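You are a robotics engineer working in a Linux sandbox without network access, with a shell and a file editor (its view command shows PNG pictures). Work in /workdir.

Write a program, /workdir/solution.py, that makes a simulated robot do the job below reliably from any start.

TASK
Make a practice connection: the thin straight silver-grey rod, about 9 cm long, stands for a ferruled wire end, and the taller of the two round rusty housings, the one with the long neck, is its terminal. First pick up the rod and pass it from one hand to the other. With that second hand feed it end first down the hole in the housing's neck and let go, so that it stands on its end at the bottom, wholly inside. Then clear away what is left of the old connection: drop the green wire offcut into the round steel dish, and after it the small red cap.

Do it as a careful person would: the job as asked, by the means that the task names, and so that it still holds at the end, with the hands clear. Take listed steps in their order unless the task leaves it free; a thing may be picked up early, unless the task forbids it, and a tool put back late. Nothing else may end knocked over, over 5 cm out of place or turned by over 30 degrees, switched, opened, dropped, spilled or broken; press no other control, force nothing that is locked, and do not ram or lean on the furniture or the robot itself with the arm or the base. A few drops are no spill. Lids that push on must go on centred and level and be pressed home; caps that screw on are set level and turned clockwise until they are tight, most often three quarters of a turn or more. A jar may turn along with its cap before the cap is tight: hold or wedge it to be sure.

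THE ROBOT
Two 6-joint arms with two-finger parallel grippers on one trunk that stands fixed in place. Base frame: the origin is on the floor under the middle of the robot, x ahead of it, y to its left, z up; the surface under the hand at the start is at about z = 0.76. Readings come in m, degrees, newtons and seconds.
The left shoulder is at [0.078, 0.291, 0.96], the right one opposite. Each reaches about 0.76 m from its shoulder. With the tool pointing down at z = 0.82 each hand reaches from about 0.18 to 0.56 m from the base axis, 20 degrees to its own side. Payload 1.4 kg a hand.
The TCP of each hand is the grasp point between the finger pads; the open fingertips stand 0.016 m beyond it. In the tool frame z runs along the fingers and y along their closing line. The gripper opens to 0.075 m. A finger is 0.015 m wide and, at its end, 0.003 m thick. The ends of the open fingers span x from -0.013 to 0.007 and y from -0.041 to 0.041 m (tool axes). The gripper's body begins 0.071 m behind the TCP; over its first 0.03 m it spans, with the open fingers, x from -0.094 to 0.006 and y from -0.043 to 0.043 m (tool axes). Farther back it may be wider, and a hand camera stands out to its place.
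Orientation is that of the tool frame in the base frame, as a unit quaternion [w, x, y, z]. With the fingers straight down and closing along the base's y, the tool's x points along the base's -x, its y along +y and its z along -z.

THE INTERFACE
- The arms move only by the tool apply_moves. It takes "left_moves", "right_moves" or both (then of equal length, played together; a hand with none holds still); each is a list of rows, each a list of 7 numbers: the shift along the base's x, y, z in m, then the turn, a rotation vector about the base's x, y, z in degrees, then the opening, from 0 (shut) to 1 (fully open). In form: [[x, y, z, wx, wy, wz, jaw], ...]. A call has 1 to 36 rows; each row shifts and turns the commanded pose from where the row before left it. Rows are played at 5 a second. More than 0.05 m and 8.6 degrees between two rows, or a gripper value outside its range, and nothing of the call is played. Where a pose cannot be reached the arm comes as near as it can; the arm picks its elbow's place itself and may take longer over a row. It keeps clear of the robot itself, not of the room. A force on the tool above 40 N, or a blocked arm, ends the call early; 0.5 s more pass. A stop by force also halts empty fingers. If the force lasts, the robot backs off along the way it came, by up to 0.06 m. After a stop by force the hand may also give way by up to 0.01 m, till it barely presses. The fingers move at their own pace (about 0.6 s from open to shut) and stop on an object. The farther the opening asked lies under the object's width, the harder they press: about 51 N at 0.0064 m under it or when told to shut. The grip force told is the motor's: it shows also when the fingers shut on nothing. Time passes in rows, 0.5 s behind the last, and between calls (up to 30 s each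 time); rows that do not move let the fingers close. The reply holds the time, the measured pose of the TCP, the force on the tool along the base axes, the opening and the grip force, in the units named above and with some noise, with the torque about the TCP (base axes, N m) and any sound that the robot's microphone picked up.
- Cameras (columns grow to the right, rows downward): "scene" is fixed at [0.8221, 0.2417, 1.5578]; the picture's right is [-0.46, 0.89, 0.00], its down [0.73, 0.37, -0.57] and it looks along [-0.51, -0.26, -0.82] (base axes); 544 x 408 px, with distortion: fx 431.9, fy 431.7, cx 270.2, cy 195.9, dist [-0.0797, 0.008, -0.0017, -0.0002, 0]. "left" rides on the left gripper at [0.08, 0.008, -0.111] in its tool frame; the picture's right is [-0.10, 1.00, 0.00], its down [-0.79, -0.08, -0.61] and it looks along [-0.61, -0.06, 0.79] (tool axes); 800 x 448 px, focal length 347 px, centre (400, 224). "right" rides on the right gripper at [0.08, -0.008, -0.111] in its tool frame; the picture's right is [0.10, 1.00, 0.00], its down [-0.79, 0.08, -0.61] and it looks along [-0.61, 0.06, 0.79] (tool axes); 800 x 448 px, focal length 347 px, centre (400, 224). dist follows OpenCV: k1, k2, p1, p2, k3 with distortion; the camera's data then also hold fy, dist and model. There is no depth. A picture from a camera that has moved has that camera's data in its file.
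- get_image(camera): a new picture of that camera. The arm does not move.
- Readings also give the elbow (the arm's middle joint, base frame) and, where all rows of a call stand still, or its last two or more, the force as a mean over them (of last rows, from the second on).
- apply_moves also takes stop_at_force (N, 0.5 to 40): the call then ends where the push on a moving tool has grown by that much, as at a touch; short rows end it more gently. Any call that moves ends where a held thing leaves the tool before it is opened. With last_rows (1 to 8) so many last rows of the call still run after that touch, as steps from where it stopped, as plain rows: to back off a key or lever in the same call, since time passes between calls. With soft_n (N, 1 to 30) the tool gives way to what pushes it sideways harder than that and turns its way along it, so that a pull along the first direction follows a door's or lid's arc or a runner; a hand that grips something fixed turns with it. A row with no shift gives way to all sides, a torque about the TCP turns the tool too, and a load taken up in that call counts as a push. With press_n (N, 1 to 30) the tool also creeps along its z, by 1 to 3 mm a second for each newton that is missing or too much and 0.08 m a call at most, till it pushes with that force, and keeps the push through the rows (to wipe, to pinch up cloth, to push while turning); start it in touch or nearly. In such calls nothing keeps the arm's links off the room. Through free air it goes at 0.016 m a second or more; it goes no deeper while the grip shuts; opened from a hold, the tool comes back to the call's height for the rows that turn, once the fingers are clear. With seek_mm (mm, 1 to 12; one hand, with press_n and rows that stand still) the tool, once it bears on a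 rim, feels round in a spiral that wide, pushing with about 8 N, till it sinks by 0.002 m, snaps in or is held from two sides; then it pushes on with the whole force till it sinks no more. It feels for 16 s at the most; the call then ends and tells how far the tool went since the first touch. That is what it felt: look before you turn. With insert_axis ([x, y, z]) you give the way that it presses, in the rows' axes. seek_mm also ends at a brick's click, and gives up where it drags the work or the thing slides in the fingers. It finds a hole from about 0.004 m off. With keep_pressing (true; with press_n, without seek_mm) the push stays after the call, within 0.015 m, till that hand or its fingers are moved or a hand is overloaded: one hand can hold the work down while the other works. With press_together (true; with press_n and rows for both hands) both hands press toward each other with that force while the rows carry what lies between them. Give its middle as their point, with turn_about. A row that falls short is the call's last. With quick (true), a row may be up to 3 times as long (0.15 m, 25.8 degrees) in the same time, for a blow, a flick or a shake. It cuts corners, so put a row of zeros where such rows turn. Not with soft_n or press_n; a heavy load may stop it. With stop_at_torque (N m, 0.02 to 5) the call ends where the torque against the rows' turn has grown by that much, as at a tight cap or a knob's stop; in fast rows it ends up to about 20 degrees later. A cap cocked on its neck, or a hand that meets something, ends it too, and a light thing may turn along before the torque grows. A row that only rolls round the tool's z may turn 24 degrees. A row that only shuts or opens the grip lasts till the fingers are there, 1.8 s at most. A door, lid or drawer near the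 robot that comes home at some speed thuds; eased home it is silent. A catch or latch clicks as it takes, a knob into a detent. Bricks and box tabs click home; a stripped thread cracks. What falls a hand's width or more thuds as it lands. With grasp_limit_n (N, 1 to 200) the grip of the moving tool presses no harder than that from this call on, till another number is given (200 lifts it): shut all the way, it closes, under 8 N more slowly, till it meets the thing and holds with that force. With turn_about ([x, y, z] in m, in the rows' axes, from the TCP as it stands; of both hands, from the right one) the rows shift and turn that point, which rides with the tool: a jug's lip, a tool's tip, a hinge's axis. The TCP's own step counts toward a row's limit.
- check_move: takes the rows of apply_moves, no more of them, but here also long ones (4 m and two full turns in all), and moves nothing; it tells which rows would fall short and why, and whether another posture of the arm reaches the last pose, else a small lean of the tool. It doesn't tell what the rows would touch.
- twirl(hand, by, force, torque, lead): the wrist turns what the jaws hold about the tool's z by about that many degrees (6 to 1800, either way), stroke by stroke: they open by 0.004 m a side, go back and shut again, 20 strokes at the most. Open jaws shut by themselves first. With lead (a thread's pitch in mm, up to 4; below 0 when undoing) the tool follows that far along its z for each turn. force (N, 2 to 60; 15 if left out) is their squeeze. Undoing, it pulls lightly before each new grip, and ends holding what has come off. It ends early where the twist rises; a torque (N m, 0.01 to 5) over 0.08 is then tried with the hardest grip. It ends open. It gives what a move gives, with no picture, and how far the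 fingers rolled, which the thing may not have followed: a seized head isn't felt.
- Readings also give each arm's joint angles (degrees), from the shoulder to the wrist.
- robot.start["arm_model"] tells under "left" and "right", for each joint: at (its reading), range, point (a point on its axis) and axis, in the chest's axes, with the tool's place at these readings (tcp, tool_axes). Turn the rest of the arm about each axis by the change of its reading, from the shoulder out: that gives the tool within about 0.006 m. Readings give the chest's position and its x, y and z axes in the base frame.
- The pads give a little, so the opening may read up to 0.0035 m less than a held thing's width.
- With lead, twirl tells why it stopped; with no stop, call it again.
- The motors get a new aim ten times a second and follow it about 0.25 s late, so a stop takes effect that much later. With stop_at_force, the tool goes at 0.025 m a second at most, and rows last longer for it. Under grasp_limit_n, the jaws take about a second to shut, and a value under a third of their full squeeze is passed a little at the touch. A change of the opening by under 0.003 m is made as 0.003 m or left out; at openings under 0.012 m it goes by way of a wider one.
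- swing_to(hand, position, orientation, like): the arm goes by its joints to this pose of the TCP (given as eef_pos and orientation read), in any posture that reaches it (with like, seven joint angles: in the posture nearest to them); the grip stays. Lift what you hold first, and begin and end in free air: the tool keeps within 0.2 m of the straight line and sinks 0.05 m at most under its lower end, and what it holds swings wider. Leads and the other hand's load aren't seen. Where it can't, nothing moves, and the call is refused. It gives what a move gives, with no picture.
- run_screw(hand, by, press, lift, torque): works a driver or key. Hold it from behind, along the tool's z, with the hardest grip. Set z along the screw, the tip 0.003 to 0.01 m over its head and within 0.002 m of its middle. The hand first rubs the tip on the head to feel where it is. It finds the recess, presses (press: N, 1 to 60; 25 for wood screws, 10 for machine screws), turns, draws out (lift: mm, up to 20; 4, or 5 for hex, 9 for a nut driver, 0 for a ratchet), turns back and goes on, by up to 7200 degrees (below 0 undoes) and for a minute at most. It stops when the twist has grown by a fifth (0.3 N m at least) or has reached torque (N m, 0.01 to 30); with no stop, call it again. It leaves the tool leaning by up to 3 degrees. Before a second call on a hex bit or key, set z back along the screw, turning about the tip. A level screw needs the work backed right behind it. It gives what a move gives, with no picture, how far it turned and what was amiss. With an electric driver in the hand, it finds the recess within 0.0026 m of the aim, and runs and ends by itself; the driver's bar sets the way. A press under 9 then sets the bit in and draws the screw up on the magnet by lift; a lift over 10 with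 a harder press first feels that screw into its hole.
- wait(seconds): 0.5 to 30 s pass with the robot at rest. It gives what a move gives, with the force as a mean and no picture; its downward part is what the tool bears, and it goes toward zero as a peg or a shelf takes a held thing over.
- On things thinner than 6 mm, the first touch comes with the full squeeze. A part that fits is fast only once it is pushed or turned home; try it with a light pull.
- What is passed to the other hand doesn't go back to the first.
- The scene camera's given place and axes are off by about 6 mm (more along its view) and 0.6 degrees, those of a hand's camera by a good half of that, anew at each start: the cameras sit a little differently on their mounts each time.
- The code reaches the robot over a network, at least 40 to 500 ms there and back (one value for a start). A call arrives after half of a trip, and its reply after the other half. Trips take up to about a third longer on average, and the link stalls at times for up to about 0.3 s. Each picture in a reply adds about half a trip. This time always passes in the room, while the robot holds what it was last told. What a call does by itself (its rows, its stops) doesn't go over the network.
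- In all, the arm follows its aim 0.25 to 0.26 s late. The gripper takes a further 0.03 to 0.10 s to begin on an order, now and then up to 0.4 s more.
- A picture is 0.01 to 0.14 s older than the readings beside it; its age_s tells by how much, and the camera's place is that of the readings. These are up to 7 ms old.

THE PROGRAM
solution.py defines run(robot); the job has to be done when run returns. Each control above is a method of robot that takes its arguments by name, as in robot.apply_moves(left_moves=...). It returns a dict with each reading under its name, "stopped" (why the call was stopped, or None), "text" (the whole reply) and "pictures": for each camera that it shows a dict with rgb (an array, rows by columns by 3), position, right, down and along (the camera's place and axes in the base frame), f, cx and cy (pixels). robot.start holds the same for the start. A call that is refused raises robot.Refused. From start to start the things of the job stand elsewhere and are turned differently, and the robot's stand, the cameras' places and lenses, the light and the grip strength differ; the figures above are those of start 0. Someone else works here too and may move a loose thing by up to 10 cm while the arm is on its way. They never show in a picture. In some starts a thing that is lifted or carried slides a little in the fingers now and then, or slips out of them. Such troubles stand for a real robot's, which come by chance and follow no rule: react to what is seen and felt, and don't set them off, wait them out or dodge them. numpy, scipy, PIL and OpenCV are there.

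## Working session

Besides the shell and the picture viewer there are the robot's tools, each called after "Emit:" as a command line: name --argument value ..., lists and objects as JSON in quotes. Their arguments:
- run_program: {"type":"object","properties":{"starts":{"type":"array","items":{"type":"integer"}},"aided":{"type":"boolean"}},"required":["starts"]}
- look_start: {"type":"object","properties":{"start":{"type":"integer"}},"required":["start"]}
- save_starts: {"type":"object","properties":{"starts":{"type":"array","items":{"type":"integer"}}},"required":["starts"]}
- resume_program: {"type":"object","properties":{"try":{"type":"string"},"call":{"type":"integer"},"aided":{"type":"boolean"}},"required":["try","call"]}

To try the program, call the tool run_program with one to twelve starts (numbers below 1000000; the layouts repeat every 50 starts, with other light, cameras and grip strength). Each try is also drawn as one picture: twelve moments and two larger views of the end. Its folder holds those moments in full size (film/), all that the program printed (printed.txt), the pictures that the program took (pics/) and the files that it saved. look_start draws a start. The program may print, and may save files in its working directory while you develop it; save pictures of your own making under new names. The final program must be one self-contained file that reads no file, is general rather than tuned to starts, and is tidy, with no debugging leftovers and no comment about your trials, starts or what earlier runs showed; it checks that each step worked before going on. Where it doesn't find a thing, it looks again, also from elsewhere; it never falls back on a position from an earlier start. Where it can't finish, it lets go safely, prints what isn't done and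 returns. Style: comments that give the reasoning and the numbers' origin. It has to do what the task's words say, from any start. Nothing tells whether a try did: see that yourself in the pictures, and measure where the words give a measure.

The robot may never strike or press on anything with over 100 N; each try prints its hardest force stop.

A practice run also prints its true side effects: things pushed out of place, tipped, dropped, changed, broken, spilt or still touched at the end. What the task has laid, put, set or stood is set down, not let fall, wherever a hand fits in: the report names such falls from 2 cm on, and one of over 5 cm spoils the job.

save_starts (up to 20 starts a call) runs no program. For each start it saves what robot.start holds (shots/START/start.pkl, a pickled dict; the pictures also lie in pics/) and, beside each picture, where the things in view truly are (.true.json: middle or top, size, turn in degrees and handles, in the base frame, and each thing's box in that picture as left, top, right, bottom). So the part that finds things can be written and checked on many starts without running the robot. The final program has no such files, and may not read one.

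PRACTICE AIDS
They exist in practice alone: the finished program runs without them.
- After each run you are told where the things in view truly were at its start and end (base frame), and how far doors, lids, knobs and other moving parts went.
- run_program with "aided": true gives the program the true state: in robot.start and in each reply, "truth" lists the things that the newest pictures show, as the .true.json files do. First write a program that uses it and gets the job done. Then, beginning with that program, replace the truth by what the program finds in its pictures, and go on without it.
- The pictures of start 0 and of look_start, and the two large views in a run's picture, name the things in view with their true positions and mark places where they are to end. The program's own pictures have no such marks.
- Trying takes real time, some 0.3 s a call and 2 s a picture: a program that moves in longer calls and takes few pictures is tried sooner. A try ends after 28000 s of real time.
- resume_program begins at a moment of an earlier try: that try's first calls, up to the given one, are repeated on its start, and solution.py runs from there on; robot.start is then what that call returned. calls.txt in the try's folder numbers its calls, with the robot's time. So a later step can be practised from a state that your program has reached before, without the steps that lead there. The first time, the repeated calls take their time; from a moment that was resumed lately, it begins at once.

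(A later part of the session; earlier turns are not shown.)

```bash
cd /workdir; cat dev/parts/10_base.py dev/parts/20_survey.py
```

```text
"""Pass a rod from hand to hand, stand it in the tall housing, and clear two scraps away."""
import cv2
import numpy as np
from scipy.optimize import least_squares
from scipy.spatial.transform import Rotation

# Lengths are metres and angles radians, unless a name or comment says otherwise.
DEG = np.pi / 180
UP = np.array([0.0, 0.0, 1.0])
HANDS = ("left", "right")
BENCH_Z = 0.76
# The part of the bench that is mapped: x from, x to, y from, y to.
BENCH = (0.20, 0.80, -0.50, 0.50)
MAX_OPENING = 0.075


class Setback(Exception):
    """A step went wrong, and may be tried again."""


class Unfinished(Exception):
    """A step cannot be completed."""


# ---------------------------------------------------------------- geometry

def unit(v):
    return v / np.linalg.norm(v, axis=-1, keepdims=True)


def turn(vector):
    """Rotation matrices for rotation vectors."""
    return Rotation.from_rotvec(vector).as_matrix()


def turn_between(a, b):
    """Rotation vector, in base axes, from the orientation of pose a to that of pose b."""
    return Rotation.from_matrix(b[:3, :3] @ a[:3, :3].T).as_rotvec()


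def make_pose(axes, place):
    """4 x 4 poses from axes (as columns) and places; both may come in stacks."""
    axes, place = np.asarray(axes), np.asarray(place)
    pose = np.zeros(np.broadcast_shapes(axes.shape[:-2], place.shape[:-1]) + (4, 4))
    pose[..., :3, :3], pose[..., :3, 3], pose[..., 3, 3] = axes, place, 1
    return pose


def pose_with(axes, point, place):
    """Poses with these axes in which a point, given in those axes, lies at a place."""
    return make_pose(axes, place - (axes @ np.asarray(point)[..., None])[..., 0])


def shifted(pose, shift):
    return make_pose(pose[..., :3, :3], pose[..., :3, 3] + shift)


def to_base(pose, points):
    """Points given in a pose's axes; a stack of poses gives a stack of such lists."""
    if pose.ndim > 2:
        return np.asarray(points) @ pose[:, :3, :3].transpose(0, 2, 1) + pose[:, None, :3, 3]
    return np.asarray(points) @ pose[:3, :3].T + pose[:3, 3]


def to_local(pose, points):
    return (np.asarray(points) - pose[:3, 3]) @ pose[:3, :3]


def tool_axes(heading, tilt, side=0.0):
    """Fingers down, then swung forward by tilt and sideways by side, facing the heading.

    The hand's camera trails behind the heading, so a forward tilt lowers it.
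    """
    angles = np.stack(np.broadcast_arrays(heading, side, np.pi - tilt), -1)
    return Rotation.from_euler("ZXY", angles).as_matrix()


def grid(*ranges):
    """Every combination of the values given, as one flat array for each."""
    return [a.ravel() for a in np.meshgrid(*ranges, indexing="ij")]


# ---------------------------------------------------------------- kinematics

class Arm:
    """A yaw joint, three pitch joints and a two-joint wrist, sized from the arm model."""

    def __init__(self, name, start):
        model = start["arm_model"][name]
        points = np.array(model["point"]) + start["chest position"]
        # The model lists seven joints; its third is a dummy that never moves.
        q = np.delete(model["at"], 2) * DEG
        self.limits = np.delete(model["range"], 2, axis=0) * DEG
        self.side = 1 if name == "left" else -1
        self.base = np.append(points[0, :2], points[1, 2])
        self.offset = np.linalg.norm(points[1] - self.base)
        axis = np.array(model["axis"][5])
        wrist = points[5] + axis * (axis @ (points[6] - points[5]))
        fore = points[4] - points[3]
        self.links = np.linalg.norm([points[3] - points[1], fore, wrist - points[4]], axis=1)
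        self.crook = q[1] + q[2] - np.arctan2(np.linalg.norm(fore[:2]), fore[2])
        tcp = np.add(model["tcp"], start["chest position"])
        self.wrist_to_tcp = np.array(model["tool_axes"]) @ (tcp - wrist)
        # Set by the calibration: true angles less the readings (the limits hold for the
        # readings), and how the whole arm stands off its drawn place.
        self.zero_errors = np.zeros(6)
        self.stance = np.eye(4)

    def chain(self, q):
        """The tool's pose at joint angles q, and a point on and the axis of each joint."""
        azimuth = -self.side * q[0]
        out = np.array([np.cos(azimuth), np.sin(azimuth), 0])
        across = np.array([-out[1], out[0], 0])
        pitches = np.cumsum(q[1:4]) - [0, self.crook, 0]
        ways = np.outer(np.sin(pitches), out) + np.outer(np.cos(pitches), UP)
        shoulder = self.base + self.offset * out
        elbow, forearm_end, wrist = shoulder + np.cumsum(ways * self.links[:, None], axis=0)
        link = np.column_stack([np.cross(across, ways[2]), across, ways[2]])
        axes = link @ turn([self.side * (np.pi / 2 - q[4]), 0, 0]) @ turn([0, 0, -self.side * q[5]])
        points = np.array([self.base, shoulder, elbow, forearm_end, wrist, wrist])
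        spins = np.array([-self.side * UP, across, across, across,
                          -self.side * link[:, 0], -self.side * axes[:, 2]])
        return make_pose(axes, wrist + axes @ self.wrist_to_tcp), points, spins

    def solve(self, pose):
        """Elbow-up joint angles for poses, and their margin to the nearest limit.

        A straight elbow counts as a limit. The margin is negative out of reach.
        """
        def dot(a, b):
            return np.sum(a * b, axis=-1)

        x, z = pose[..., :3, 0], pose[..., :3, 2]
        wrist = pose[..., :3, 3] - pose[..., :3, :3] @ self.wrist_to_tcp - self.base
        out = unit(wrist * [1, 1, 0])
        across = np.cross(UP, out)
        sine = np.clip(-dot(z, across), -0.9999, 0.9999)[..., None]
        cosine = np.sqrt(1 - sine ** 2)
        way = (z + across * sine) / cosine
        pitch = np.arctan2(dot(way, out), way[..., 2]) % (2 * np.pi)
        roll = np.arctan2(dot(x, across * cosine + way * sine), dot(x, np.cross(across, way)))
        upper, fore, last = self.links
        end = wrist - last * way - self.offset * out
        reach = (dot(end, end) - upper ** 2 - fore ** 2) / (2 * upper * fore)
        bend = np.arccos(np.clip(reach, -1, 1))
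        q1 = (np.arctan2(dot(end, out), end[..., 2])
              - np.arctan2(fore * np.sin(bend), upper + fore * np.cos(bend)))
        q2 = bend + self.crook
        q = np.stack([-self.side * np.arctan2(out[..., 1], out[..., 0]), q1, q2, pitch - q1 - q2,
                      np.pi / 2 - self.side * np.arcsin(sine[..., 0]), -self.side * roll], -1)
        read = q - self.zero_errors
        margin = np.minimum(read - self.limits[:, 0], self.limits[:, 1] - read).min(-1)
        # The first 16 degrees of bend give only 5 mm of reach, so they count for little.
        return q, np.minimum(margin, np.where(reach < 1, bend - 16 * DEG, -reach))

    def reach(self, pose):
        """The same for true poses in the room."""
        return self.solve(np.linalg.inv(self.stance) @ pose)

    def weight_torques(self, q):
        """Roughly what gravity puts on each joint (N m), for a light arm's masses."""
        tool, points, spins = self.chain(q)
        centres = np.vstack([(points[1:4] + points[2:5]) / 2, to_base(tool, [-0.034, 0, -0.096])])
        weights = -9.8 * np.outer([1.2, 1.0, 0.7, 0.9], UP)
        return np.array([np.cross(centres[first:] - point, weights[first:]).sum(0) @ spin
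                         for first, point, spin in zip((0, 0, 1, 2, 3, 3), points, spins)])


class Reading:
    """What the motors of one arm tell, and what bends it away from that."""

    def __init__(self, arm, q, tool, commanded):
        self.arm, self.q, self.tool = arm, q, tool
        self.as_read = np.linalg.inv(arm.chain(q)[0]) @ tool
        torques = arm.weight_torques(q)
        # Play is taken up on the side of the weight. The yaw joint bears none: it
        # rests on the side that it was last pushed to, which its lag gives away.
        push = torques / 0.1
        push[0] = (arm.solve(commanded)[0][0] - q[0]) / 0.002
        self.causes = np.hstack([np.eye(6), np.diag(torques), np.diag(np.tanh(push))])


# ---------------------------------------------------------------- pictures

def blur(image, sigma):
    return cv2.GaussianBlur(image, (0, 0), sigma)


def blur_within(image, mask, sigma):
    return blur(image * mask, sigma) / (blur(mask, sigma) + 1e-6)


class Patch:
    """A rectangle at height z in a frame, sampled in rows along x and columns along y."""

    def __init__(self, box, z, step, frame=np.eye(4)):
        self.step, self.frame, self.corner = step, frame, np.array([box[0], box[2], z])
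        shape = round((box[1] - box[0]) / step), round((box[3] - box[2]) / step)
        self.points = self.place(np.moveaxis(np.indices(shape), 0, -1)).astype(np.float32)

    def place(self, cells):
        cells = np.asarray(cells, float)
        local = self.corner + self.step * np.concatenate([cells, 0 * cells[..., :1]], -1)
        return to_base(self.frame, local)


def around(point, reach):
    return point[0] - reach, point[0] + reach, point[1] - reach, point[1] + reach


class View:
    """One picture with its lens and the best estimate of where it was taken."""

    def __init__(self, camera, picture, reading=None):
        self.camera, self.reading = camera, reading
        self.rgb = np.asarray(picture["rgb"])
        self.focal = np.array([picture["f"], picture.get("fy", picture["f"])], np.float32)
        # Array indices count from the middle of the first pixel.
        self.centre = np.array([picture["cx"], picture["cy"]], np.float32) - 0.5
        self.radial = [float(k) for k in picture.get("dist", (0, 0))[:2]]
        axes = np.column_stack([picture["right"], picture["down"], picture["along"]])
        self.given = make_pose(Rotation.from_matrix(axes).as_matrix(), picture["position"])
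        self.pose = self.given
        self.tool = None
        self.bench_colour = None

    def project(self, points):
        """Pixels of points; what is behind the camera lands far outside the picture."""
        points = np.asarray(points)
        local = to_local(self.pose.astype(points.dtype), points)
        xy = local[..., :2] / np.maximum(local[..., 2:], 1e-4)
        r2 = np.minimum(np.sum(xy ** 2, -1, keepdims=True), 2)
        return xy * (1 + self.radial[0] * r2 + self.radial[1] * r2 ** 2) * self.focal + self.centre

    def rays(self, pixels):
        bent = (np.asarray(pixels, float) - self.centre) / self.focal
        xy = bent
        for _ in range(5):
            r2 = np.sum(xy ** 2, -1, keepdims=True)
            xy = bent / (1 + self.radial[0] * r2 + self.radial[1] * r2 ** 2)
        return unit(np.concatenate([xy, np.ones_like(r2)], -1) @ self.pose[:3, :3].T)

    def on_level(self, pixels, z):
        rays, eye = self.rays(pixels), self.pose[:3, 3]
        return eye + rays * ((z - eye[2]) / np.minimum(rays[..., 2:], -1e-6))

    def sample(self, image, points):
        """The values of an image of this view at a 2-D array of points; 0 outside it."""
        pixels = np.clip(self.project(points), -9, 9999).astype(np.float32)
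        return cv2.remap(image, pixels, None, cv2.INTER_LINEAR)

    def shows(self, points):
        return self.sample(np.ones(self.rgb.shape[:2], np.float32), points) > 0.99

    def coarseness(self, points):
        """The length on a level surface that one pixel covers, along the line of sight."""
        sight = points - self.pose[:3, 3].astype(np.float32)
        return np.sum(sight ** 2, -1) / np.maximum(-sight[..., 2], 1e-4) / self.focal[0]

    def colours(self, sigma=0.0):
        """Log brightness, redness (r over g) and blueness (b over g), less the bench's own.

        Measured against the bench, they do not depend on exposure or colour cast.
        """
        rgb = self.rgb.astype(np.float32)
        r, g, b = cv2.split(np.log((blur(rgb, sigma) if sigma else rgb) + 4))
        values = cv2.merge([(r + g + b) / 3, r - g, b - g])
        return values if self.bench_colour is None else values - self.bench_colour

    def learn_bench_colour(self):
        """The bench is the one large light and warm surface in the middle of the room."""
        points = Patch(BENCH, BENCH_Z, 0.005).points[20:]
        values = self.sample(self.colours(1.0), points).reshape(-1, 3)
        warm = values[(values[:, 0] > 4.2) & (values[:, 1] - values[:, 2] > 0.12)]
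        if len(warm) < 50:
            warm = values[values[:, 0] > 0] if np.any(values[:, 0] > 0) else np.array([[5, .15, -.2]])
        self.bench_colour = np.median(warm, axis=0).astype(np.float32)

    def bare_bench(self):
        """1 where the picture has the bench's colours, in light or soft shade."""
        light, red, blue = cv2.split(self.colours(1.2))
        bare = (light > -0.55) & (abs(red) < 0.16) & (blue > -0.35) & (blue - red < 0.24)
        bare &= self.rgb.min(-1) < 235
        return cv2.erode(bare.astype(np.uint8), np.ones((7, 7)), borderValue=0).astype(np.float32)


# ---------------------------------------------------------------- self-calibration

class Survey:
    """Finds where the cameras and fingers truly are, from the mottling of the bench.

    The readings are off by degrees, but mostly through constant joint offsets, sag and
    play. Spots of the bench that are matched between pictures must meet in its plane;
    a bundle adjustment picks the arm errors, camera mounts and a small slack for each
    picture that make them do so.
    """

    # Expected value and spread of an arm's errors. By joint, in degrees: offset, sag per
    # N m and play; then the tilt of its base about x and y, and its shift.
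    ARM_MEAN = np.append(DEG * np.array([0, .25, -.85, 0, 0, 0, 0, .03, .17, .2, .5, 0,
                                         -.14, 0, 0, .06, .19, .08, 0, -1]), [0, 0, -.003])
    ARM_SPREAD = np.append(DEG * np.array([.6, .3, .5, 2.5, 1.5, 2.5, .01, .03, .06, .12, .15, .25,
                                           .03, .01, .01, .06, .06, .08, .25, .25]), [.003, .002, .001])
    SLACK = DEG * np.array([0.06, 0.05, 0.05, 0.1, 0.12, 0.1])
    # The base's turn and shift for a unit of each error. The readings hold fairly well at
    # the fingertips, so an offset of the fourth joint comes with a shift by its lever.
    STANCE = np.zeros((6, 23))
    STANCE[[0, 1, 3, 4, 5], 18:], STANCE[3, 3] = np.eye(5), 0.26
    # A mount's turn and shift in camera axes; the interface gives these sizes.
    HAND_MOUNT = np.array([0.005, 0.005, 0.005, 0.002, 0.002, 0.004])
    SCENE_MOUNT = np.array([0.01, 0.01, 0.01, 0.005, 0.005, 0.009])
    # Where these sit among the unknowns; six slacks for each picture follow them.
    ARM = {"left": slice(0, 23), "right": slice(23, 46)}
    MOUNT = {"left": slice(46, 52), "right": slice(52, 58), "scene": slice(58, 64)}

    def __init__(self, arms):
        self.arms, self.views = arms, []
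        self.mean = np.concatenate([self.ARM_MEAN, self.ARM_MEAN, np.zeros(18)])
        self.spread = np.concatenate([self.ARM_SPREAD, self.ARM_SPREAD,
                                      self.HAND_MOUNT, self.HAND_MOUNT, self.SCENE_MOUNT])
        self.x = self.mean.copy()
        self.matches = []       # (view, other view, rays in the one, rays in the other)
        self.fingertips = {}    # hand: (a view of it, points in the tool, their pixels)
        self.latest = {}        # hand: its last view
        self.cells = Patch(BENCH, BENCH_Z, 0.01).points
        self._set_arms()

    def add(self, view):
        view.learn_bench_colour()
        view.slack = slice(len(self.x), len(self.x) + 6)
        view.index = len(self.views)
        self.views.append(view)
        self.x, self.mean = np.append(self.x, np.zeros(6)), np.append(self.mean, np.zeros(6))
        self.spread = np.append(self.spread, self.SLACK)
        self.latest[view.camera] = view
        self._place(view)
        view.bare = view.bare_bench().astype(np.uint8)

    def calibrate(self):
        """Register all pictures so far, from a wide search to a narrow one."""
        for step, radius, scale in ((0.002, 24, 0.006), (0.002, 7, 0.0015), (0.001, 5, 0.0005)):
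            patch = Patch(BENCH, BENCH_Z, step)
            maps = {view: self._texture(view, patch) for view in self.views}
            self.matches = []
            for view in self.views:
                for other in self._partners(view, self.views[:view.index], 6):
                    self._match(view, other, patch, maps[view], maps[other], radius)
            self._adjust(scale, 10)

    def register(self, view):
        """Place a new picture; after calibration it is known to a few millimetres already."""
        self.add(view)
        seen = self.cells[self._cover(view) > 0]
        if len(seen) < 30:
            return
        low, high = seen.min(0) - 0.01, seen.max(0) + 0.01
        patch = Patch((low[0], high[0], low[1], high[1]), BENCH_Z, 0.001)
        own = self._texture(view, patch)
        for other in self._partners(view, self.views[:-1], 4):
            self._match(view, other, patch, own, self._texture(other, patch), 9)
        self._adjust(0.0005, 5)

    def joint_errors(self, hand, reading):
        """True joint angles less the read ones; the last picture's slack fades with distance."""
        errors = reading.causes @ self.x[self.ARM[hand]][:18]
        last = self.latest.get(hand)
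        if last is not None:
            errors += self.x[last.slack] * np.exp(-np.sum((reading.q - last.reading.q) ** 2) / 0.5)
        return errors

    def _set_arms(self):
        for hand, arm in self.arms.items():
            errors = self.x[self.ARM[hand]]
            tilt, shift = turn(self.STANCE[:3] @ errors), self.STANCE[3:] @ errors
            arm.zero_errors, arm.stance = errors[:6], make_pose(tilt, arm.base + shift - tilt @ arm.base)

    def _place(self, view):
        """Set the view's pose; return its twist (turn, shift) for a change of each unknown."""
        mount = self.x[self.MOUNT[view.camera]]
        mount = make_pose(turn(mount[:3]), mount[3:])
        slope = np.zeros((6, len(self.x)))
        view.pose = view.given @ mount
        if view.reading is not None:
            reading, arm, own = view.reading, self.arms[view.camera], self.ARM[view.camera]
            errors = reading.causes @ self.x[own][:18] + self.x[view.slack]
            tool, points, spins = arm.chain(reading.q + errors)
            view.tool = arm.stance @ tool @ reading.as_read
            view.pose = view.tool @ np.linalg.inv(reading.tool) @ view.pose
            eye = view.pose[:3, 3]
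            slope[:, view.slack] = np.hstack([spins, np.cross(spins, eye - points)]).T
            slope[:, own] = self.STANCE + np.pad(slope[:, view.slack] @ reading.causes, ((0, 0), (0, 5)))
            slope[3:, own] += np.cross(self.STANCE[:3].T, eye - arm.base).T
        slope[:, self.MOUNT[view.camera]] = np.kron(np.eye(2), view.pose[:3, :3])
        return slope

    def _cover(self, view, points=None):
        """1 where the view shows bare bench finely enough to make out the mottling."""
        points = self.cells if points is None else points
        limit = 0.004 if view.reading is None else 0.003
        return (view.sample(view.bare, points) * (view.coarseness(points) < limit)).astype(np.float32)

    def _partners(self, view, others, count):
        """Pictures that share much bench with this one and were taken from elsewhere."""
        own = self._cover(view)

        def worth(other):
            apart = np.linalg.norm(other.pose[:3, 3] - view.pose[:3, 3])
            return np.sum(own * self._cover(other)) * min(1.0, 0.2 + apart / 0.15)

        return sorted(others, key=worth, reverse=True)[:count]

    def _texture(self, view, patch):
        """The bench from above, band-passed to its mottling of about 5 to 30 mm."""
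        mask = self._cover(view, patch.points)
        light = view.sample(view.colours(0.7)[..., 0], patch.points)
        fine, broad = (blur_within(light, mask, size / patch.step) for size in (0.0015, 0.007))
        return (fine - broad) * mask, mask

    def _match(self, view, other, patch, own, theirs, radius):
        """Correlate 44 mm squares of two textures, up to radius cells apart."""
        half = round(0.022 / patch.step)
        size = (2 * half + 1,) * 2
        usable = (cv2.blur(own[1], size) > 0.85) & (cv2.blur(theirs[1], size) > 0.75)
        padded = np.pad(theirs[0], radius)
        pairs = []
        for i, j in zip(*grid(*(np.arange(half, n - half, half) for n in usable.shape))):
            if not usable[i, j]:
                continue
            window = padded[i - half:i + half + 2 * radius + 1, j - half:j + half + 2 * radius + 1]
            square = own[0][i - half:i + half + 1, j - half:j + half + 1]
            score = cv2.matchTemplate(window, square, cv2.TM_CCOEFF_NORMED)
            peak = peak_of(score)
            if peak is not None and score.max() > 0.55:
                pairs.append([(i, j), peak + (i - radius, j - radius)])
        if len(pairs) >= 4:
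            spots = patch.place(pairs)
            self.matches.append((view, other, to_local(view.pose, spots[:, 0]),
                                 to_local(other.pose, spots[:, 1])))

    @staticmethod
    def _hit(view, rays):
        """Where camera rays meet the bench, and how that moves with the camera's twist."""
        rays = rays @ view.pose[:3, :3].T
        sight = rays * (BENCH_Z - view.pose[2, 3]) / rays[:, 2:]
        slide = np.tile(np.eye(3)[:2], (len(rays), 1, 1))
        slide[:, :, 2] = -rays[:, :2] / rays[:, 2:]
        return (view.pose[:3, 3] + sight)[:, :2], np.concatenate(
            [np.cross(sight[:, None], slide), slide], -1)

    def _adjust(self, scale, rounds):
        """Gauss-Newton with weights that narrow down to scale, so false matches drop out."""
        for remaining in reversed(range(rounds)):
            slopes = np.vstack([self._place(view) for view in self.views])
            hessian, gradient = np.zeros((len(slopes),) * 2), np.zeros(len(slopes))
            width = scale * (1 + 7 * (remaining / rounds) ** 2)
            for view, other, rays, other_rays in self.matches:
                (spots, slope), (others, other_slope) = self._hit(view, rays), self._hit(other, other_rays)
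                miss = spots - others
                # Neighbouring squares overlap and share errors, so each counts a fifth.
                weight = 0.2 / (scale * (1 + np.sum(miss ** 2, -1) / width ** 2)) ** 2
                slope = np.concatenate([slope, -other_slope], -1).reshape(-1, 12)
                weighted = slope.T * np.repeat(weight, 2)
                rows = np.concatenate([6 * v.index + np.arange(6) for v in (view, other)])
                hessian[np.ix_(rows, rows)] += weighted @ slope
                gradient[rows] += weighted @ miss.ravel()
            hessian = slopes.T @ hessian @ slopes + np.diag(self.spread ** -2.0)
            gradient = slopes.T @ gradient + (self.x - self.mean) / self.spread ** 2
            for hand, (view, points, pixels) in self.fingertips.items():
                local = to_local(view.pose, to_base(view.tool, points))
                slide = np.tile(np.eye(3)[:2], (len(local), 1, 1))
                slide[:, :, 2] = -local[:, :2] / local[:, 2:]
                # Scaled so that half a pixel is one standard error.
                slide *= 2 * view.focal[0] / local[:, 2, None, None]
                slope = -np.concatenate([np.cross(local[:, None], slide), slide], -1).reshape(-1, 6)
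                miss = 2 * (view.project(to_base(view.tool, points)) - pixels).ravel()
                hessian[self.MOUNT[hand], self.MOUNT[hand]] += slope.T @ slope
                gradient[self.MOUNT[hand]] += slope.T @ miss
            self.x = self.x - np.linalg.solve(hessian, gradient)
            self._set_arms()
        for view in self.views:
            self._place(view)


def peak_of(score):
    """The highest cell to a fraction of a cell, or None where it lies on the border."""
    i, j = np.unravel_index(score.argmax(), score.shape)
    if not (0 < i < score.shape[0] - 1 and 0 < j < score.shape[1] - 1):
        return None
    return np.array([index + 0.5 * (a - c) / min(a - 2 * b + c, -1e-9) for index, (a, b, c)
                     in ((i, score[i - 1:i + 2, j]), (j, score[i, j - 1:j + 2]))])
```

```bash
cd /workdir; cat dev/parts/30_find.py
```

```text
# ---------------------------------------------------------------- finding things

# Sizes of the parts, measured in rectified pictures of them.
ROD_LENGTH, ROD_RADIUS, WIRE_RADIUS = 0.085, 0.002, 0.0025
CAP_RADIUS, CAP_HEIGHT = 0.016, 0.016
DISH_RADIUS, DISH_RIM_Z, DISH_FLOOR_Z = 0.074, 0.802, 0.774
HOLE_RADIUS, NECK_RADIUS, FLANGE_RADIUS, MOUTH_Z = 0.0195, 0.032, 0.069, 0.878
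# Where things are looked for: as far as either hand gets.
WORK_AREA = (0.22, 0.76, -0.48, 0.48)
# Where the pads meet a thin thing that is picked off the bench (tool axes).
PINCH = np.array([0.001, 0, 0.0125])
# The middle of a fingertip's end as its own camera sees it, for an open hand (tool axes).
FINGERTIPS = np.array([[0.0065, -0.039, 0.014], [0.0065, 0.039, 0.014]])


def find_fingertips(views):
    """Pixels of both tips in pictures of one open hand, or None.

    The fingers keep their place in the picture and stay dark, while everything behind
    them is light in one picture or another.
    """
    light = np.max([cv2.cvtColor(view.rgb, cv2.COLOR_RGB2GRAY) for view in views], axis=0)
    tips, zoom, half = [], 4, 24
    for u, v in np.round(views[0].project(to_base(views[0].tool, FINGERTIPS))).astype(int):
        window = cv2.resize(light[v - half:v + half, u - half:u + half], None, fx=zoom, fy=zoom,
                            interpolation=cv2.INTER_CUBIC)
        dark, behind = np.percentile(window, [3, 60])
        _, labels, stats, _ = cv2.connectedComponentsWithStats(
            (window < (dark + behind) / 2).astype(np.uint8))
        if behind < dark + 40 or len(stats) < 2:
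            return None
        rows, columns = np.nonzero(labels == 1 + stats[1:, cv2.CC_STAT_AREA].argmax())
        end = rows < rows.min() + 3 * zoom
        if rows.min() == 0 or np.ptp(columns[end]) > 12 * zoom:
            return None
        tips.append((np.array([columns[end].mean(), rows.min()]) + 0.5) / zoom - 0.5 + (u - half, v - half))
    return np.array(tips)


def ring_votes(image, patch, inner, outer, contrast):
    """For each cell, the share of directions in which the image rises from inner to outer."""
    votes, count = np.zeros_like(image), 32
    for angle in np.arange(count) * 2 * np.pi / count:
        near, far = (cv2.warpAffine(image, np.array([[1, 0, r * np.cos(angle)], [0, 1, r * np.sin(angle)]]),
                                    image.shape[::-1], borderValue=np.nan)
                     for r in (inner / patch.step, outer / patch.step))
        votes += np.nan_to_num(np.tanh((far - near) / contrast)) / count
    return votes


def rectified(view, patch):
    """Brightness, redness and blueness on a patch; not a number where it is out of view."""
    values = view.sample(view.colours(0.5), patch.points)
    values[~view.shows(patch.points)] = np.nan
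    return cv2.split(values)


def best_place(score, patch, least):
    peak = peak_of(score)
    find_note.append(score.max())
    return None if peak is None or score.max() < least else patch.place(peak)


def find_mouth(views, box=WORK_AREA):
    """The tall housing's mouth: a dark disc in a light bush, in a ring of rust.

    The short housing looks alike, but at this height its views do not agree.
    """
    patch = Patch(box, MOUTH_Z, 0.0015)
    scores = []
    for view in views:
        light, red, blue = rectified(view, patch)
        hole = ring_votes(light, patch, HOLE_RADIUS - 0.002, HOLE_RADIUS + 0.002, 0.5)
        rust = ring_votes(red - blue, patch, HOLE_RADIUS + 0.002, NECK_RADIUS - 0.004, 0.15)
        scores.append(np.maximum(0.75 * hole + 0.25 * rust, 0) ** 2)
    # One clear view scores 0.8 to 1, and nothing else over 0.6.
    return best_place(np.sqrt(np.sum(scores, axis=0)), patch, 0.72 if len(views) == 1 else 1.3)


def find_dish(views, box=WORK_AREA):
    """The middle of the dish's rim: grey steel inside it, warm bench outside."""
    patch = Patch(box, DISH_RIM_Z, 0.002)
    scores = []
    for view in views:
        light, red, blue = rectified(view, patch)
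        rim = ring_votes(red - blue, patch, DISH_RADIUS - 0.004, DISH_RADIUS + 0.004, 0.15)
        body = ring_votes(red - blue, patch, DISH_RADIUS / 2, DISH_RADIUS + 0.015, 0.15)
        scores.append(np.maximum(np.minimum(rim, body), 0) ** 2)
    return best_place(np.sqrt(np.sum(scores, axis=0)), patch, 0.52 if len(views) == 1 else 0.9)


def blobs(mask, patch):
    """The connected parts of a mask, largest first, each as its points in the room."""
    count, labels, stats, _ = cv2.connectedComponentsWithStats(mask.astype(np.uint8))
    order = 1 + np.argsort(-stats[1:, cv2.CC_STAT_AREA])
    return [patch.points[labels == label].astype(float) for label in order[:8]]


def find_cap(view, box=WORK_AREA, floor=BENCH_Z, least=0.022):
    """The cap's middle, as a list of one point. It is as red as rust, but not short of blue."""
    # Its wall is in shade, so most of what shows of it is the upper half.
    patch = Patch(box, floor + 0.75 * CAP_HEIGHT, 0.001)
    light, red, blue = rectified(view, patch)
    crimson = (red + blue > 0.42) & (red > 0.25) & (blue > -0.12)
    for points in blobs(cv2.morphologyEx(crimson.astype(np.uint8), cv2.MORPH_OPEN, np.ones((3, 3))), patch):
        # The outline is centred on its middle, whatever shines or is dark inside (in mm).
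        outline = cv2.moments(cv2.convexHull((1000 * points[:, :2]).astype(np.float32)))
        area = outline["m00"]
        if least < np.sqrt(4 * area / np.pi) / 1000 < 3.4 * CAP_RADIUS and len(points) > 0.4 * area:
            return np.array([[outline["m10"] / area / 1000, outline["m01"] / area / 1000,
                              floor + CAP_HEIGHT / 2]])
    return None


def find_wire(view, box=WORK_AREA, floor=BENCH_Z, least=0.06):
    """Points along the wire, the one thin thing that has more green than both red and blue."""
    patch = Patch(box, floor + WIRE_RADIUS, 0.001)
    light, red, blue = rectified(view, patch)
    green = np.nan_to_num(-red - np.maximum(blue, 0)) * (light > -2.2)
    rise = cv2.morphologyEx(blur(green, 1.0), cv2.MORPH_TOPHAT, np.ones((17, 17)))
    # From afar the wire is two pixels wide and its colour is diluted.
    for contrast in (0.1, 0.18, 0.3):
        for points in blobs((rise > contrast) & (green > contrast / 4), patch):
            spread = points - points.mean(0)
            along = spread @ np.linalg.svd(spread, full_matrices=False)[2][0]
            # It spans 8 cm, unless partly hidden, and is 2 to 10 mm wide in the picture.
            span = np.ptp(along)
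            if least < span < 0.105 and 2 < len(points) / (1000 * span) < 10:
                find_note.append((span, len(points), contrast, green.max()))
                return np.array([points[abs(along - s) < 0.003].mean(0)
                                 for s in np.linspace(along.min(), along.max(), 17)])
    return None


def steel_ridge(colours, gap, on_bench):
    """How far each cell stands out as steel from the cells gap rows to both its sides.

    Steel is greyer than bench and rust, and lighter or darker as the light falls on it.
    """
    seen = cv2.erode(np.isfinite(colours[..., 0]).astype(np.uint8), np.ones((2 * gap + 1, 5)))
    colours = cv2.blur(np.nan_to_num(colours), (5, 1))
    light, red, blue = cv2.split(colours)
    grey = blue - red - 2 * np.maximum(-red - np.maximum(blue, 0), 0)
    ridge = 2 * grey + 0.06
    for side in (-gap, gap):
        beside = np.roll(grey, side, 0)
        ridge = np.minimum(ridge, grey - beside + 0.4 * abs(light - np.roll(light, side, 0)))
        if on_bench:
            # Rust and yellow paint are far warmer than the bench, and the fingers darker.
            ridge *= (beside > -0.45) & (beside < 0.24) & (np.roll(light, side, 0) > -1.2)
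    if on_bench:
        # An edge, such as the dish's rim, has unlike things on its two sides.
        ridge *= abs(np.roll(colours, gap, 0) - np.roll(colours, -gap, 0)) @ np.float32([0.4, 1, 1]) < 0.3
    return ridge * seen


def trace_rod(view, patch, least, hidden=None):
    """Both ends of a straight steel line in the patch's plane that is at least so long.

    With the cells that fingers hide given, the line has to aim at the patch's middle.
    """
    colours = np.dstack(rectified(view, patch))
    if hidden is not None:
        colours[hidden] = np.nan
    gap, cells = round(0.006 / patch.step), round(least / patch.step)

    def strip(middle, angle, half_length, half_width):
        """The ridge round a line through a cell, which runs along the middle row."""
        way = np.array([np.cos(angle), np.sin(angle)])
        across = np.array([-way[1], way[0]])
        warp = np.column_stack([way, across, middle - half_length * way - half_width * across])[::-1]
        values = cv2.warpAffine(colours, warp, (2 * half_length + 1, 2 * half_width + 1),
                                flags=cv2.INTER_LINEAR | cv2.WARP_INVERSE_MAP, borderValue=(np.nan,) * 3)
        return steel_ridge(values, gap, hidden is None), way, across

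    centre = np.array(colours.shape[:2]) / 2
    reach = int(np.linalg.norm(centre))
    width = reach if hidden is None else 3 * gap
    lines = []
    for angle in np.arange(0, 180, 3) * DEG:
        ridge, way, across = strip(centre, angle, reach, width)
        ridge = np.clip(ridge[gap:-gap] / 0.12, -0.3, 1) + 0.1 * np.clip(ridge[gap:-gap], 0, 0.4)
        share = cv2.blur(ridge, (cells, 1))
        row, column = np.unravel_index(share.argmax(), share.shape)
        lines.append((share.max(), angle, centre + (column - reach) * way + (row + gap - width) * across))
    half = round(0.1 / patch.step)
    offsets = np.arange(-half, half + 1)
    for share, angle, middle in sorted(lines, key=lambda line: -line[0])[:12]:
        if share < 0.8:
            break
        for _ in range(3):
            ridge, way, across = strip(middle, angle, half, 2 * gap)
            ridge = np.maximum(ridge[gap + 1:3 * gap], 0)
            strength = cv2.blur(ridge, (1, 3))[gap // 2:gap + gap // 2].max(0)
            # The rod is the stretch that gathers the most beyond 40 % of its usual strength.
            usual = np.median(strength[abs(offsets) < cells / 2])
            gathered = np.cumsum(np.minimum(strength, 0.8 * usual) - 0.4 * usual)
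            first, last = gathered[:half - 2].argmin(), half + 2 + gathered[half + 2:].argmax()
            weights = np.maximum(ridge[:, first + 1:last] - 0.3 * usual, 0)
            drift = np.arange(1 - gap, gap) @ weights / (weights.sum(0) + 1e-9)
            slope, shift = np.polyfit(offsets[first + 1:last], drift, 1, w=np.sqrt(weights.sum(0)) + 1e-4)
            ends = np.array([middle + s * way + (shift + slope * s) * across
                             for s in offsets[[first, last]] + 0.5])
            middle, angle = ends.mean(0), angle + np.arctan(slope)
        span = np.linalg.norm(ends[1] - ends[0]) * patch.step
        find_note.append((share, usual, span))
        if least < span < ROD_LENGTH + 0.01:
            return patch.place(ends)
    return None


def find_rod(view, box=WORK_AREA, floor=BENCH_Z, least=0.078):
    """Points along the rod as it lies."""
    ends = trace_rod(view, Patch(box, floor + ROD_RADIUS, 0.002 if box[1] - box[0] > 0.3 else 0.001), least)
    return None if ends is None else np.linspace(*ends, 17)


def find_held_rod(view, tool):
    """The root and the tip of the rod that another hand holds, in that hand's axes.

    The rod lies in the plane between the pads and sticks out ahead of the fingers.
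    """
    plane = make_pose(tool[:3, :3] @ turn([np.pi / 2, 0, 0]), to_base(tool, PINCH))
    patch = Patch(around((0, 0), 0.1), 0, 0.001, plane)
    local = to_local(tool, patch.points)
    ends = trace_rod(view, patch, 0.022, hidden=(local[..., 0] < 0.011) & (local[..., 2] < 0.02))
    if ends is None:
        return None
    near, tip = sorted(to_local(tool, ends), key=lambda end: np.linalg.norm(end - PINCH))
    way = unit(tip - near)
    if np.linalg.norm(near - PINCH) > 0.03 or not view.shows(to_base(tool, [[tip + 0.006 * way]])).all():
        return None
    # Blur adds about a millimetre at the end.
    return tip - np.outer([ROD_LENGTH + 0.001, 0.001], way)


def find_clutter(views):
    """Upright pillars (x, y, top) that cover whatever stands on the bench.

    Space is free where two pictures see the bench's colours through it.
    """
    patch = Patch((0.33, *BENCH[1:]), BENCH_Z, 0.004)
    masks = []
    for view in views:
        light, red, blue = cv2.split(view.colours(1.2))
        bench = (light > -0.9) & (red > -0.14) & (red < 0.16) & (blue > -0.35) & (blue - red < 0.2)
        masks.append(cv2.erode(bench.astype(np.uint8), np.ones((5, 5))))
    solid, top = np.ones(patch.points.shape[:2], bool), np.zeros(patch.points.shape[:2], np.float32)
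    for height in np.arange(0.004, 0.2, 0.006):
        points = patch.points + np.float32([0, 0, height])
        solid &= sum(view.sample(mask, points) for view, mask in zip(views, masks)) < 2
        top[solid] = height
    # Specks and low patches are dirt or shade.
    top = cv2.dilate(cv2.morphologyEx(top, cv2.MORPH_OPEN, np.ones((3, 3))), np.ones((3, 3)))[1::3, 1::3]
    return (patch.points[1::3, 1::3] + top[..., None] * UP)[top > 0.012]
```

```bash
cd /workdir; cat dev/parts/40_rig.py dev/parts/50_room.py
```

```text
# ---------------------------------------------------------------- moving the arms

def straight_path(start, goal, step):
    """Poses on the straight way between two; they are played at five a second."""
    shift, spin = (goal - start)[:3, 3], turn_between(start, goal)
    count = 1 + int(max(np.linalg.norm(shift) / step, np.linalg.norm(spin) / (5 * DEG)))
    parts = np.arange(1, count + 1)[:, None] / count
    return make_pose(turn(parts * spin) @ start[:3, :3], start[:3, 3] + parts * shift)


class Rig:
    """Moves the hands to true poses and keeps the calibration up to date."""

    # A joint sticks until its command leads by about this much.
    FRICTION = DEG * np.array([0.2, 0.5, 0.45, 0.3, 0.3, 0.25])

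    def __init__(self, robot):
        self.robot, self.state = robot, robot.start
        self.arms = {hand: Arm(hand, robot.start) for hand in HANDS}
        # Rows are steps from the commanded pose, which the robot does not report.
        self.commanded = {hand: self._read_pose(hand) for hand in HANDS}
        self.opening = dict.fromkeys(HANDS, MAX_OPENING)
        self.survey = Survey(self.arms)

    def _read_pose(self, hand):
        w, x, y, z = self.state[hand + "_orientation"]
        return make_pose(Rotation.from_quat([x, y, z, w]).as_matrix(), self.state[hand + "_eef_pos"])

    def reading(self, hand):
        q = np.delete(self.state[hand + "_joint angles"], 2) * DEG
        return Reading(self.arms[hand], q, self._read_pose(hand), self.commanded[hand])

    def tool(self, hand):
        """The true pose of the TCP."""
        reading = self.reading(hand)
        q = reading.q + self.survey.joint_errors(hand, reading)
        return reading.arm.stance @ reading.arm.chain(q)[0] @ reading.as_read

    def picture(self, camera):
        """A new picture, not yet registered."""
        if camera == "scene":
            return View(camera, self.robot.get_image(camera=camera)["pictures"][camera])
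        # The picture is older than the readings, so the arm has to be at rest.
        self.state = self.robot.wait(seconds=0.5)
        picture = self.robot.get_image(camera=camera)["pictures"][camera]
        return View(camera, picture, self.reading(camera))

    def look(self, camera):
        view = self.picture(camera)
        self.survey.register(view)
        return view

    def _play(self, hand, poses, **options):
        """Send the commanded pose through poses, in calls of up to 36 rows."""
        rows, last = [], self.commanded[hand]
        for pose in poses:
            step = np.append((pose - last)[:3, 3], turn_between(last, pose) / DEG)
            # A row may be 0.05 m and 8.6 degrees long.
            count = 1 + int(max(np.linalg.norm(step[:3]) / 0.045, np.linalg.norm(step[3:]) / 8))
            rows += [[*(step / count).tolist(), self.opening[hand] / MAX_OPENING]] * count
            last = pose
        self.commanded[hand] = last
        reason = None
        for first in range(0, len(rows), 36):
            self.state = self.robot.apply_moves(**{hand + "_moves": rows[first:first + 36]}, **options)
            reason = self.state["stopped"]
            if reason:
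                break
        # Friction leaves the tool up to a centimetre behind its command.
        if not reason and np.linalg.norm((last - self._read_pose(hand))[:3, 3]) > 0.03:
            reason = "it fell short of its aim"
        if reason:
            self._find_command(hand)
            raise Setback(f"the {hand} arm stopped: {reason}")

    def _find_command(self, hand):
        """After a stop the command is unknown; a swing to where the hand is sets it anew."""
        self.commanded[hand] = self._read_pose(hand)
        try:
            self.state = self.robot.swing_to(hand=hand, position=self.state[hand + "_eef_pos"],
                                             orientation=self.state[hand + "_orientation"])
        except self.robot.Refused:
            pass

    def follow(self, hand, path):
        """Take the tool through true poses, each joint's command leading it by its friction."""
        arm, now = self.arms[hand], self.reading(hand)
        last = arm.solve(now.tool)[0]
        lead = arm.solve(self.commanded[hand])[0] - last
        last = last + self.survey.joint_errors(hand, now)
        poses = []
        for pose in path:
            q = arm.reach(pose)[0]
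            way = np.sign(q - last) * (abs(q - last) > 0.04 * DEG)
            # A joint that goes on the same way keeps a larger lead that it has needed.
            keep = np.clip(lead * way, self.FRICTION, 4 * self.FRICTION)
            lead = np.where(way != 0, way * keep, lead)
            there = Reading(arm, q - arm.zero_errors, pose, arm.chain(q - arm.zero_errors + lead)[0])
            poses.append(arm.chain(q - self.survey.joint_errors(hand, there) + lead)[0])
            last = q
        self._play(hand, poses)

    def line(self, hand, goal, step=0.015):
        self.follow(hand, straight_path(self.tool(hand), goal, step))

    def settle(self, hand, goal, tolerance=0.001, tries=5):
        """Nudge the tool until it rests at a true pose; return what is still missing."""
        for _ in range(tries):
            if np.linalg.norm((goal - self.tool(hand))[:3, 3]) < tolerance:
                break
            self.line(hand, goal)
        return (goal - self.tool(hand))[:3, 3]

    def grip(self, hand, opening, force=200):
        self.opening[hand] = opening
        self._play(hand, [self.commanded[hand]], grasp_limit_n=force)

    def gap(self, hand):
        return self.state[hand + "_opening"]

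    def joint_path(self, hand, start, goal):
        """Poses along an even turn of the joints, which stays within their limits."""
        arm = self.arms[hand]
        first, last = arm.reach(start)[0], arm.reach(goal)[0]
        count = 2 + int(max(abs(last - first).max() / (5 * DEG),
                            np.linalg.norm((goal - start)[:3, 3]) / 0.025))
        # Eased at both ends, so that nothing held is jerked.
        parts = (1 - np.cos(np.linspace(0, np.pi, count + 2)[1:])) / 2
        return arm.stance @ [arm.chain(first + part * (last - first))[0] for part in parts]

    def swing(self, hand, goal):
        self.follow(hand, self.joint_path(hand, self.tool(hand), goal))

    def parking(self, hand):
        """High on the hand's own side, clear of the other arm and of the room's sides."""
        side = self.arms[hand].side
        return make_pose(tool_axes(0, 0), [0.27, 0.34 * side, 1.0])

    def tour(self, hand):
        """Poses that overlook the hand's half of the bench and tell its joints' errors apart."""
        # x, y to the hand's own side, z; heading to that side, tilt and side swing in degrees.
        # All keep the hand 6 cm or more above the tall housing, the highest thing in reach.
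        stops = ((0.42, 0.24, 0.98, 0, 12, 0), (0.44, 0.17, 0.96, 55, 0, -14),
                 (0.43, 0.10, 0.97, -25, 25, 0), (0.31, 0.09, 0.96, -30, 0, 0),
                 (0.42, 0.20, 0.96, -105, 0, 12))
        side = self.arms[hand].side
        return [make_pose(tool_axes(side * heading * DEG, tilt * DEG, side * swing * DEG), [x, side * y, z])
                for x, y, z, heading, tilt, swing in stops]

    def calibrate(self):
        survey, start = self.survey, self.robot.start
        for hand in HANDS:
            survey.add(View(hand, start["pictures"][hand], self.reading(hand)))
        for hand in HANDS:
            self.swing(hand, self.parking(hand))
        survey.add(self.picture("scene"))
        for hand in HANDS:
            views = []
            for pose in self.tour(hand):
                self.swing(hand, pose)
                views.append(self.picture(hand))
                survey.add(views[-1])
            tips = find_fingertips(views)
            if tips is not None:
                survey.fingertips[hand] = (views[0], FINGERTIPS, tips)
            self.swing(hand, self.parking(hand))
        survey.calibrate()


# ---------------------------------------------------------------- what is in the way

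def hand_balls(opening):
    """Balls (x, y, z, radius) in tool axes that outline the hand, from pictures of it.

    A finger is a wedge: straight in front, and sloping away at 45 degrees behind.
    """
    back = [[0.0155, -0.004, 0.003], [-0.002, -0.02, 0.005], [-0.01, -0.029, 0.007],
            [-0.03, -0.05, 0.014], [-0.042, -0.07, 0.019], [-0.055, -0.094, 0.024]]
    depths, edges, thicknesses = np.array(back)[::-1].T
    balls = []
    for z in np.append(np.arange(0.0155, -0.02, -0.005), [-0.03, -0.042, -0.055]):
        edge, y = np.interp(z, depths, edges), opening / 2 + np.interp(z, depths, thicknesses)
        for x in np.linspace(0.007, edge, 2 - int(edge / 0.024)):
            balls += [[x, -y, z, 0], [x, y, z, 0]]
    balls += [[x, y, -0.08, 0.024] for x in (-0.078, -0.045, -0.012) for y in (-0.03, 0, 0.03)]
    # Motor, wrist, the camera and its bracket.
    return np.array(balls + [[-0.044, 0, -0.115, 0.04], [-0.044, 0, -0.166, 0.075],
                             [0.085, 0, -0.118, 0.03], [0.03, 0, -0.13, 0.025]])


def as_balls(points, radius):
    return np.column_stack([points, np.full(len(points), radius)])


def lowest(poses, balls):
    return (to_base(poses, balls[:, :3])[..., 2] - balls[:, 3]).min(-1)


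class Room:
    """The things on the bench, as upright tubes: x, y, inner and outer radius, top."""

    def __init__(self, views):
        self.mouth, self.dish = find_mouth(views), find_dish(views)
        if self.mouth is None or self.dish is None:
            raise Setback("the tall housing or the dish is not to be seen")
        # The rusty stand overhangs the bench from 12 cm behind the housing on.
        self.far = self.mouth[0] + 0.12
        self.area = (WORK_AREA[0], self.far, *WORK_AREA[2:])
        caps = [cap[0] for cap in (find_cap(view, self.area) for view in views) if cap is not None]
        self.cap = np.median(caps, axis=0) if caps else None
        # What has a shape of its own here may be moved, so it must not stay among the clutter.
        pillars = find_clutter(views)
        for place, reach in ((self.mouth, 0.095), (self.dish, 0.1), (self.cap, 0.035)):
            if place is not None:
                pillars = pillars[np.linalg.norm((pillars - place)[:, :2], axis=1) > reach]
        self.clutter = np.array([[x, y, -1, 0.008, top] for x, y, top in pillars
                                 if x < self.far + 0.01]).reshape(-1, 5)

    def refresh(self, view):
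        """Take note of what has been moved; that is by 10 cm at most."""
        mouth = find_mouth([view], around(self.mouth, 0.15))
        dish = find_dish([view], around(self.dish, 0.2))
        self.mouth = self.mouth if mouth is None else mouth
        self.dish = self.dish if dish is None else dish
        if self.cap is not None:
            cap = find_cap(view, around(self.cap, 0.13))
            self.cap = self.cap if cap is None else cap[0]
        return mouth is not None, dish is not None

    def tubes(self):
        # The housing's neck, ribs and flange; the dish's wall, and its floor with the nuts on it.
        tubes = [[*self.mouth[:2], HOLE_RADIUS, NECK_RADIUS, MOUTH_Z],
                 [*self.mouth[:2], HOLE_RADIUS, 0.05, 0.825],
                 [*self.mouth[:2], HOLE_RADIUS, FLANGE_RADIUS, 0.803],
                 [*self.dish[:2], 0.06, DISH_RADIUS + 0.001, DISH_RIM_Z],
                 [*self.dish[:2], -1, 0.06, DISH_FLOOR_Z + 0.008]]
        if self.cap is not None:
            tubes.append([*self.cap[:2], -1, CAP_RADIUS + 0.002, BENCH_Z + CAP_HEIGHT])
        return np.vstack([tubes, self.clutter])

    def distance(self, points, others=()):
        """From points to the nearest thing on the bench or the nearest of other balls.

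        What is over 6 cm away does not matter, and the bench itself does not count.
        """
        x, y, z = np.moveaxis(points, -1, 0)
        nearest = np.minimum(self.far - x, 0.14)
        for cx, cy, inner, outer, top in self.tubes():
            near = (abs(x - cx) < outer + 0.14) & (abs(y - cy) < outer + 0.14) & (z < top + 0.14)
            out = np.hypot(x[near] - cx, y[near] - cy)
            beside = np.maximum(inner - out, out - outer)
            above = z[near] - top
            gap = np.hypot(np.maximum(beside, 0), np.maximum(above, 0)) + np.minimum(np.maximum(beside, above), 0)
            nearest[near] = np.minimum(nearest[near], gap)
        for cx, cy, cz, radius in others:
            nearest = np.minimum(nearest, np.sqrt((x - cx) ** 2 + (y - cy) ** 2 + (z - cz) ** 2) - radius)
        return nearest

    def clearance(self, poses, balls, others=()):
        points = to_base(poses, balls[:, :3]).astype(np.float32)
        return (self.distance(points, others) - balls[:, 3]).min(-1)
```

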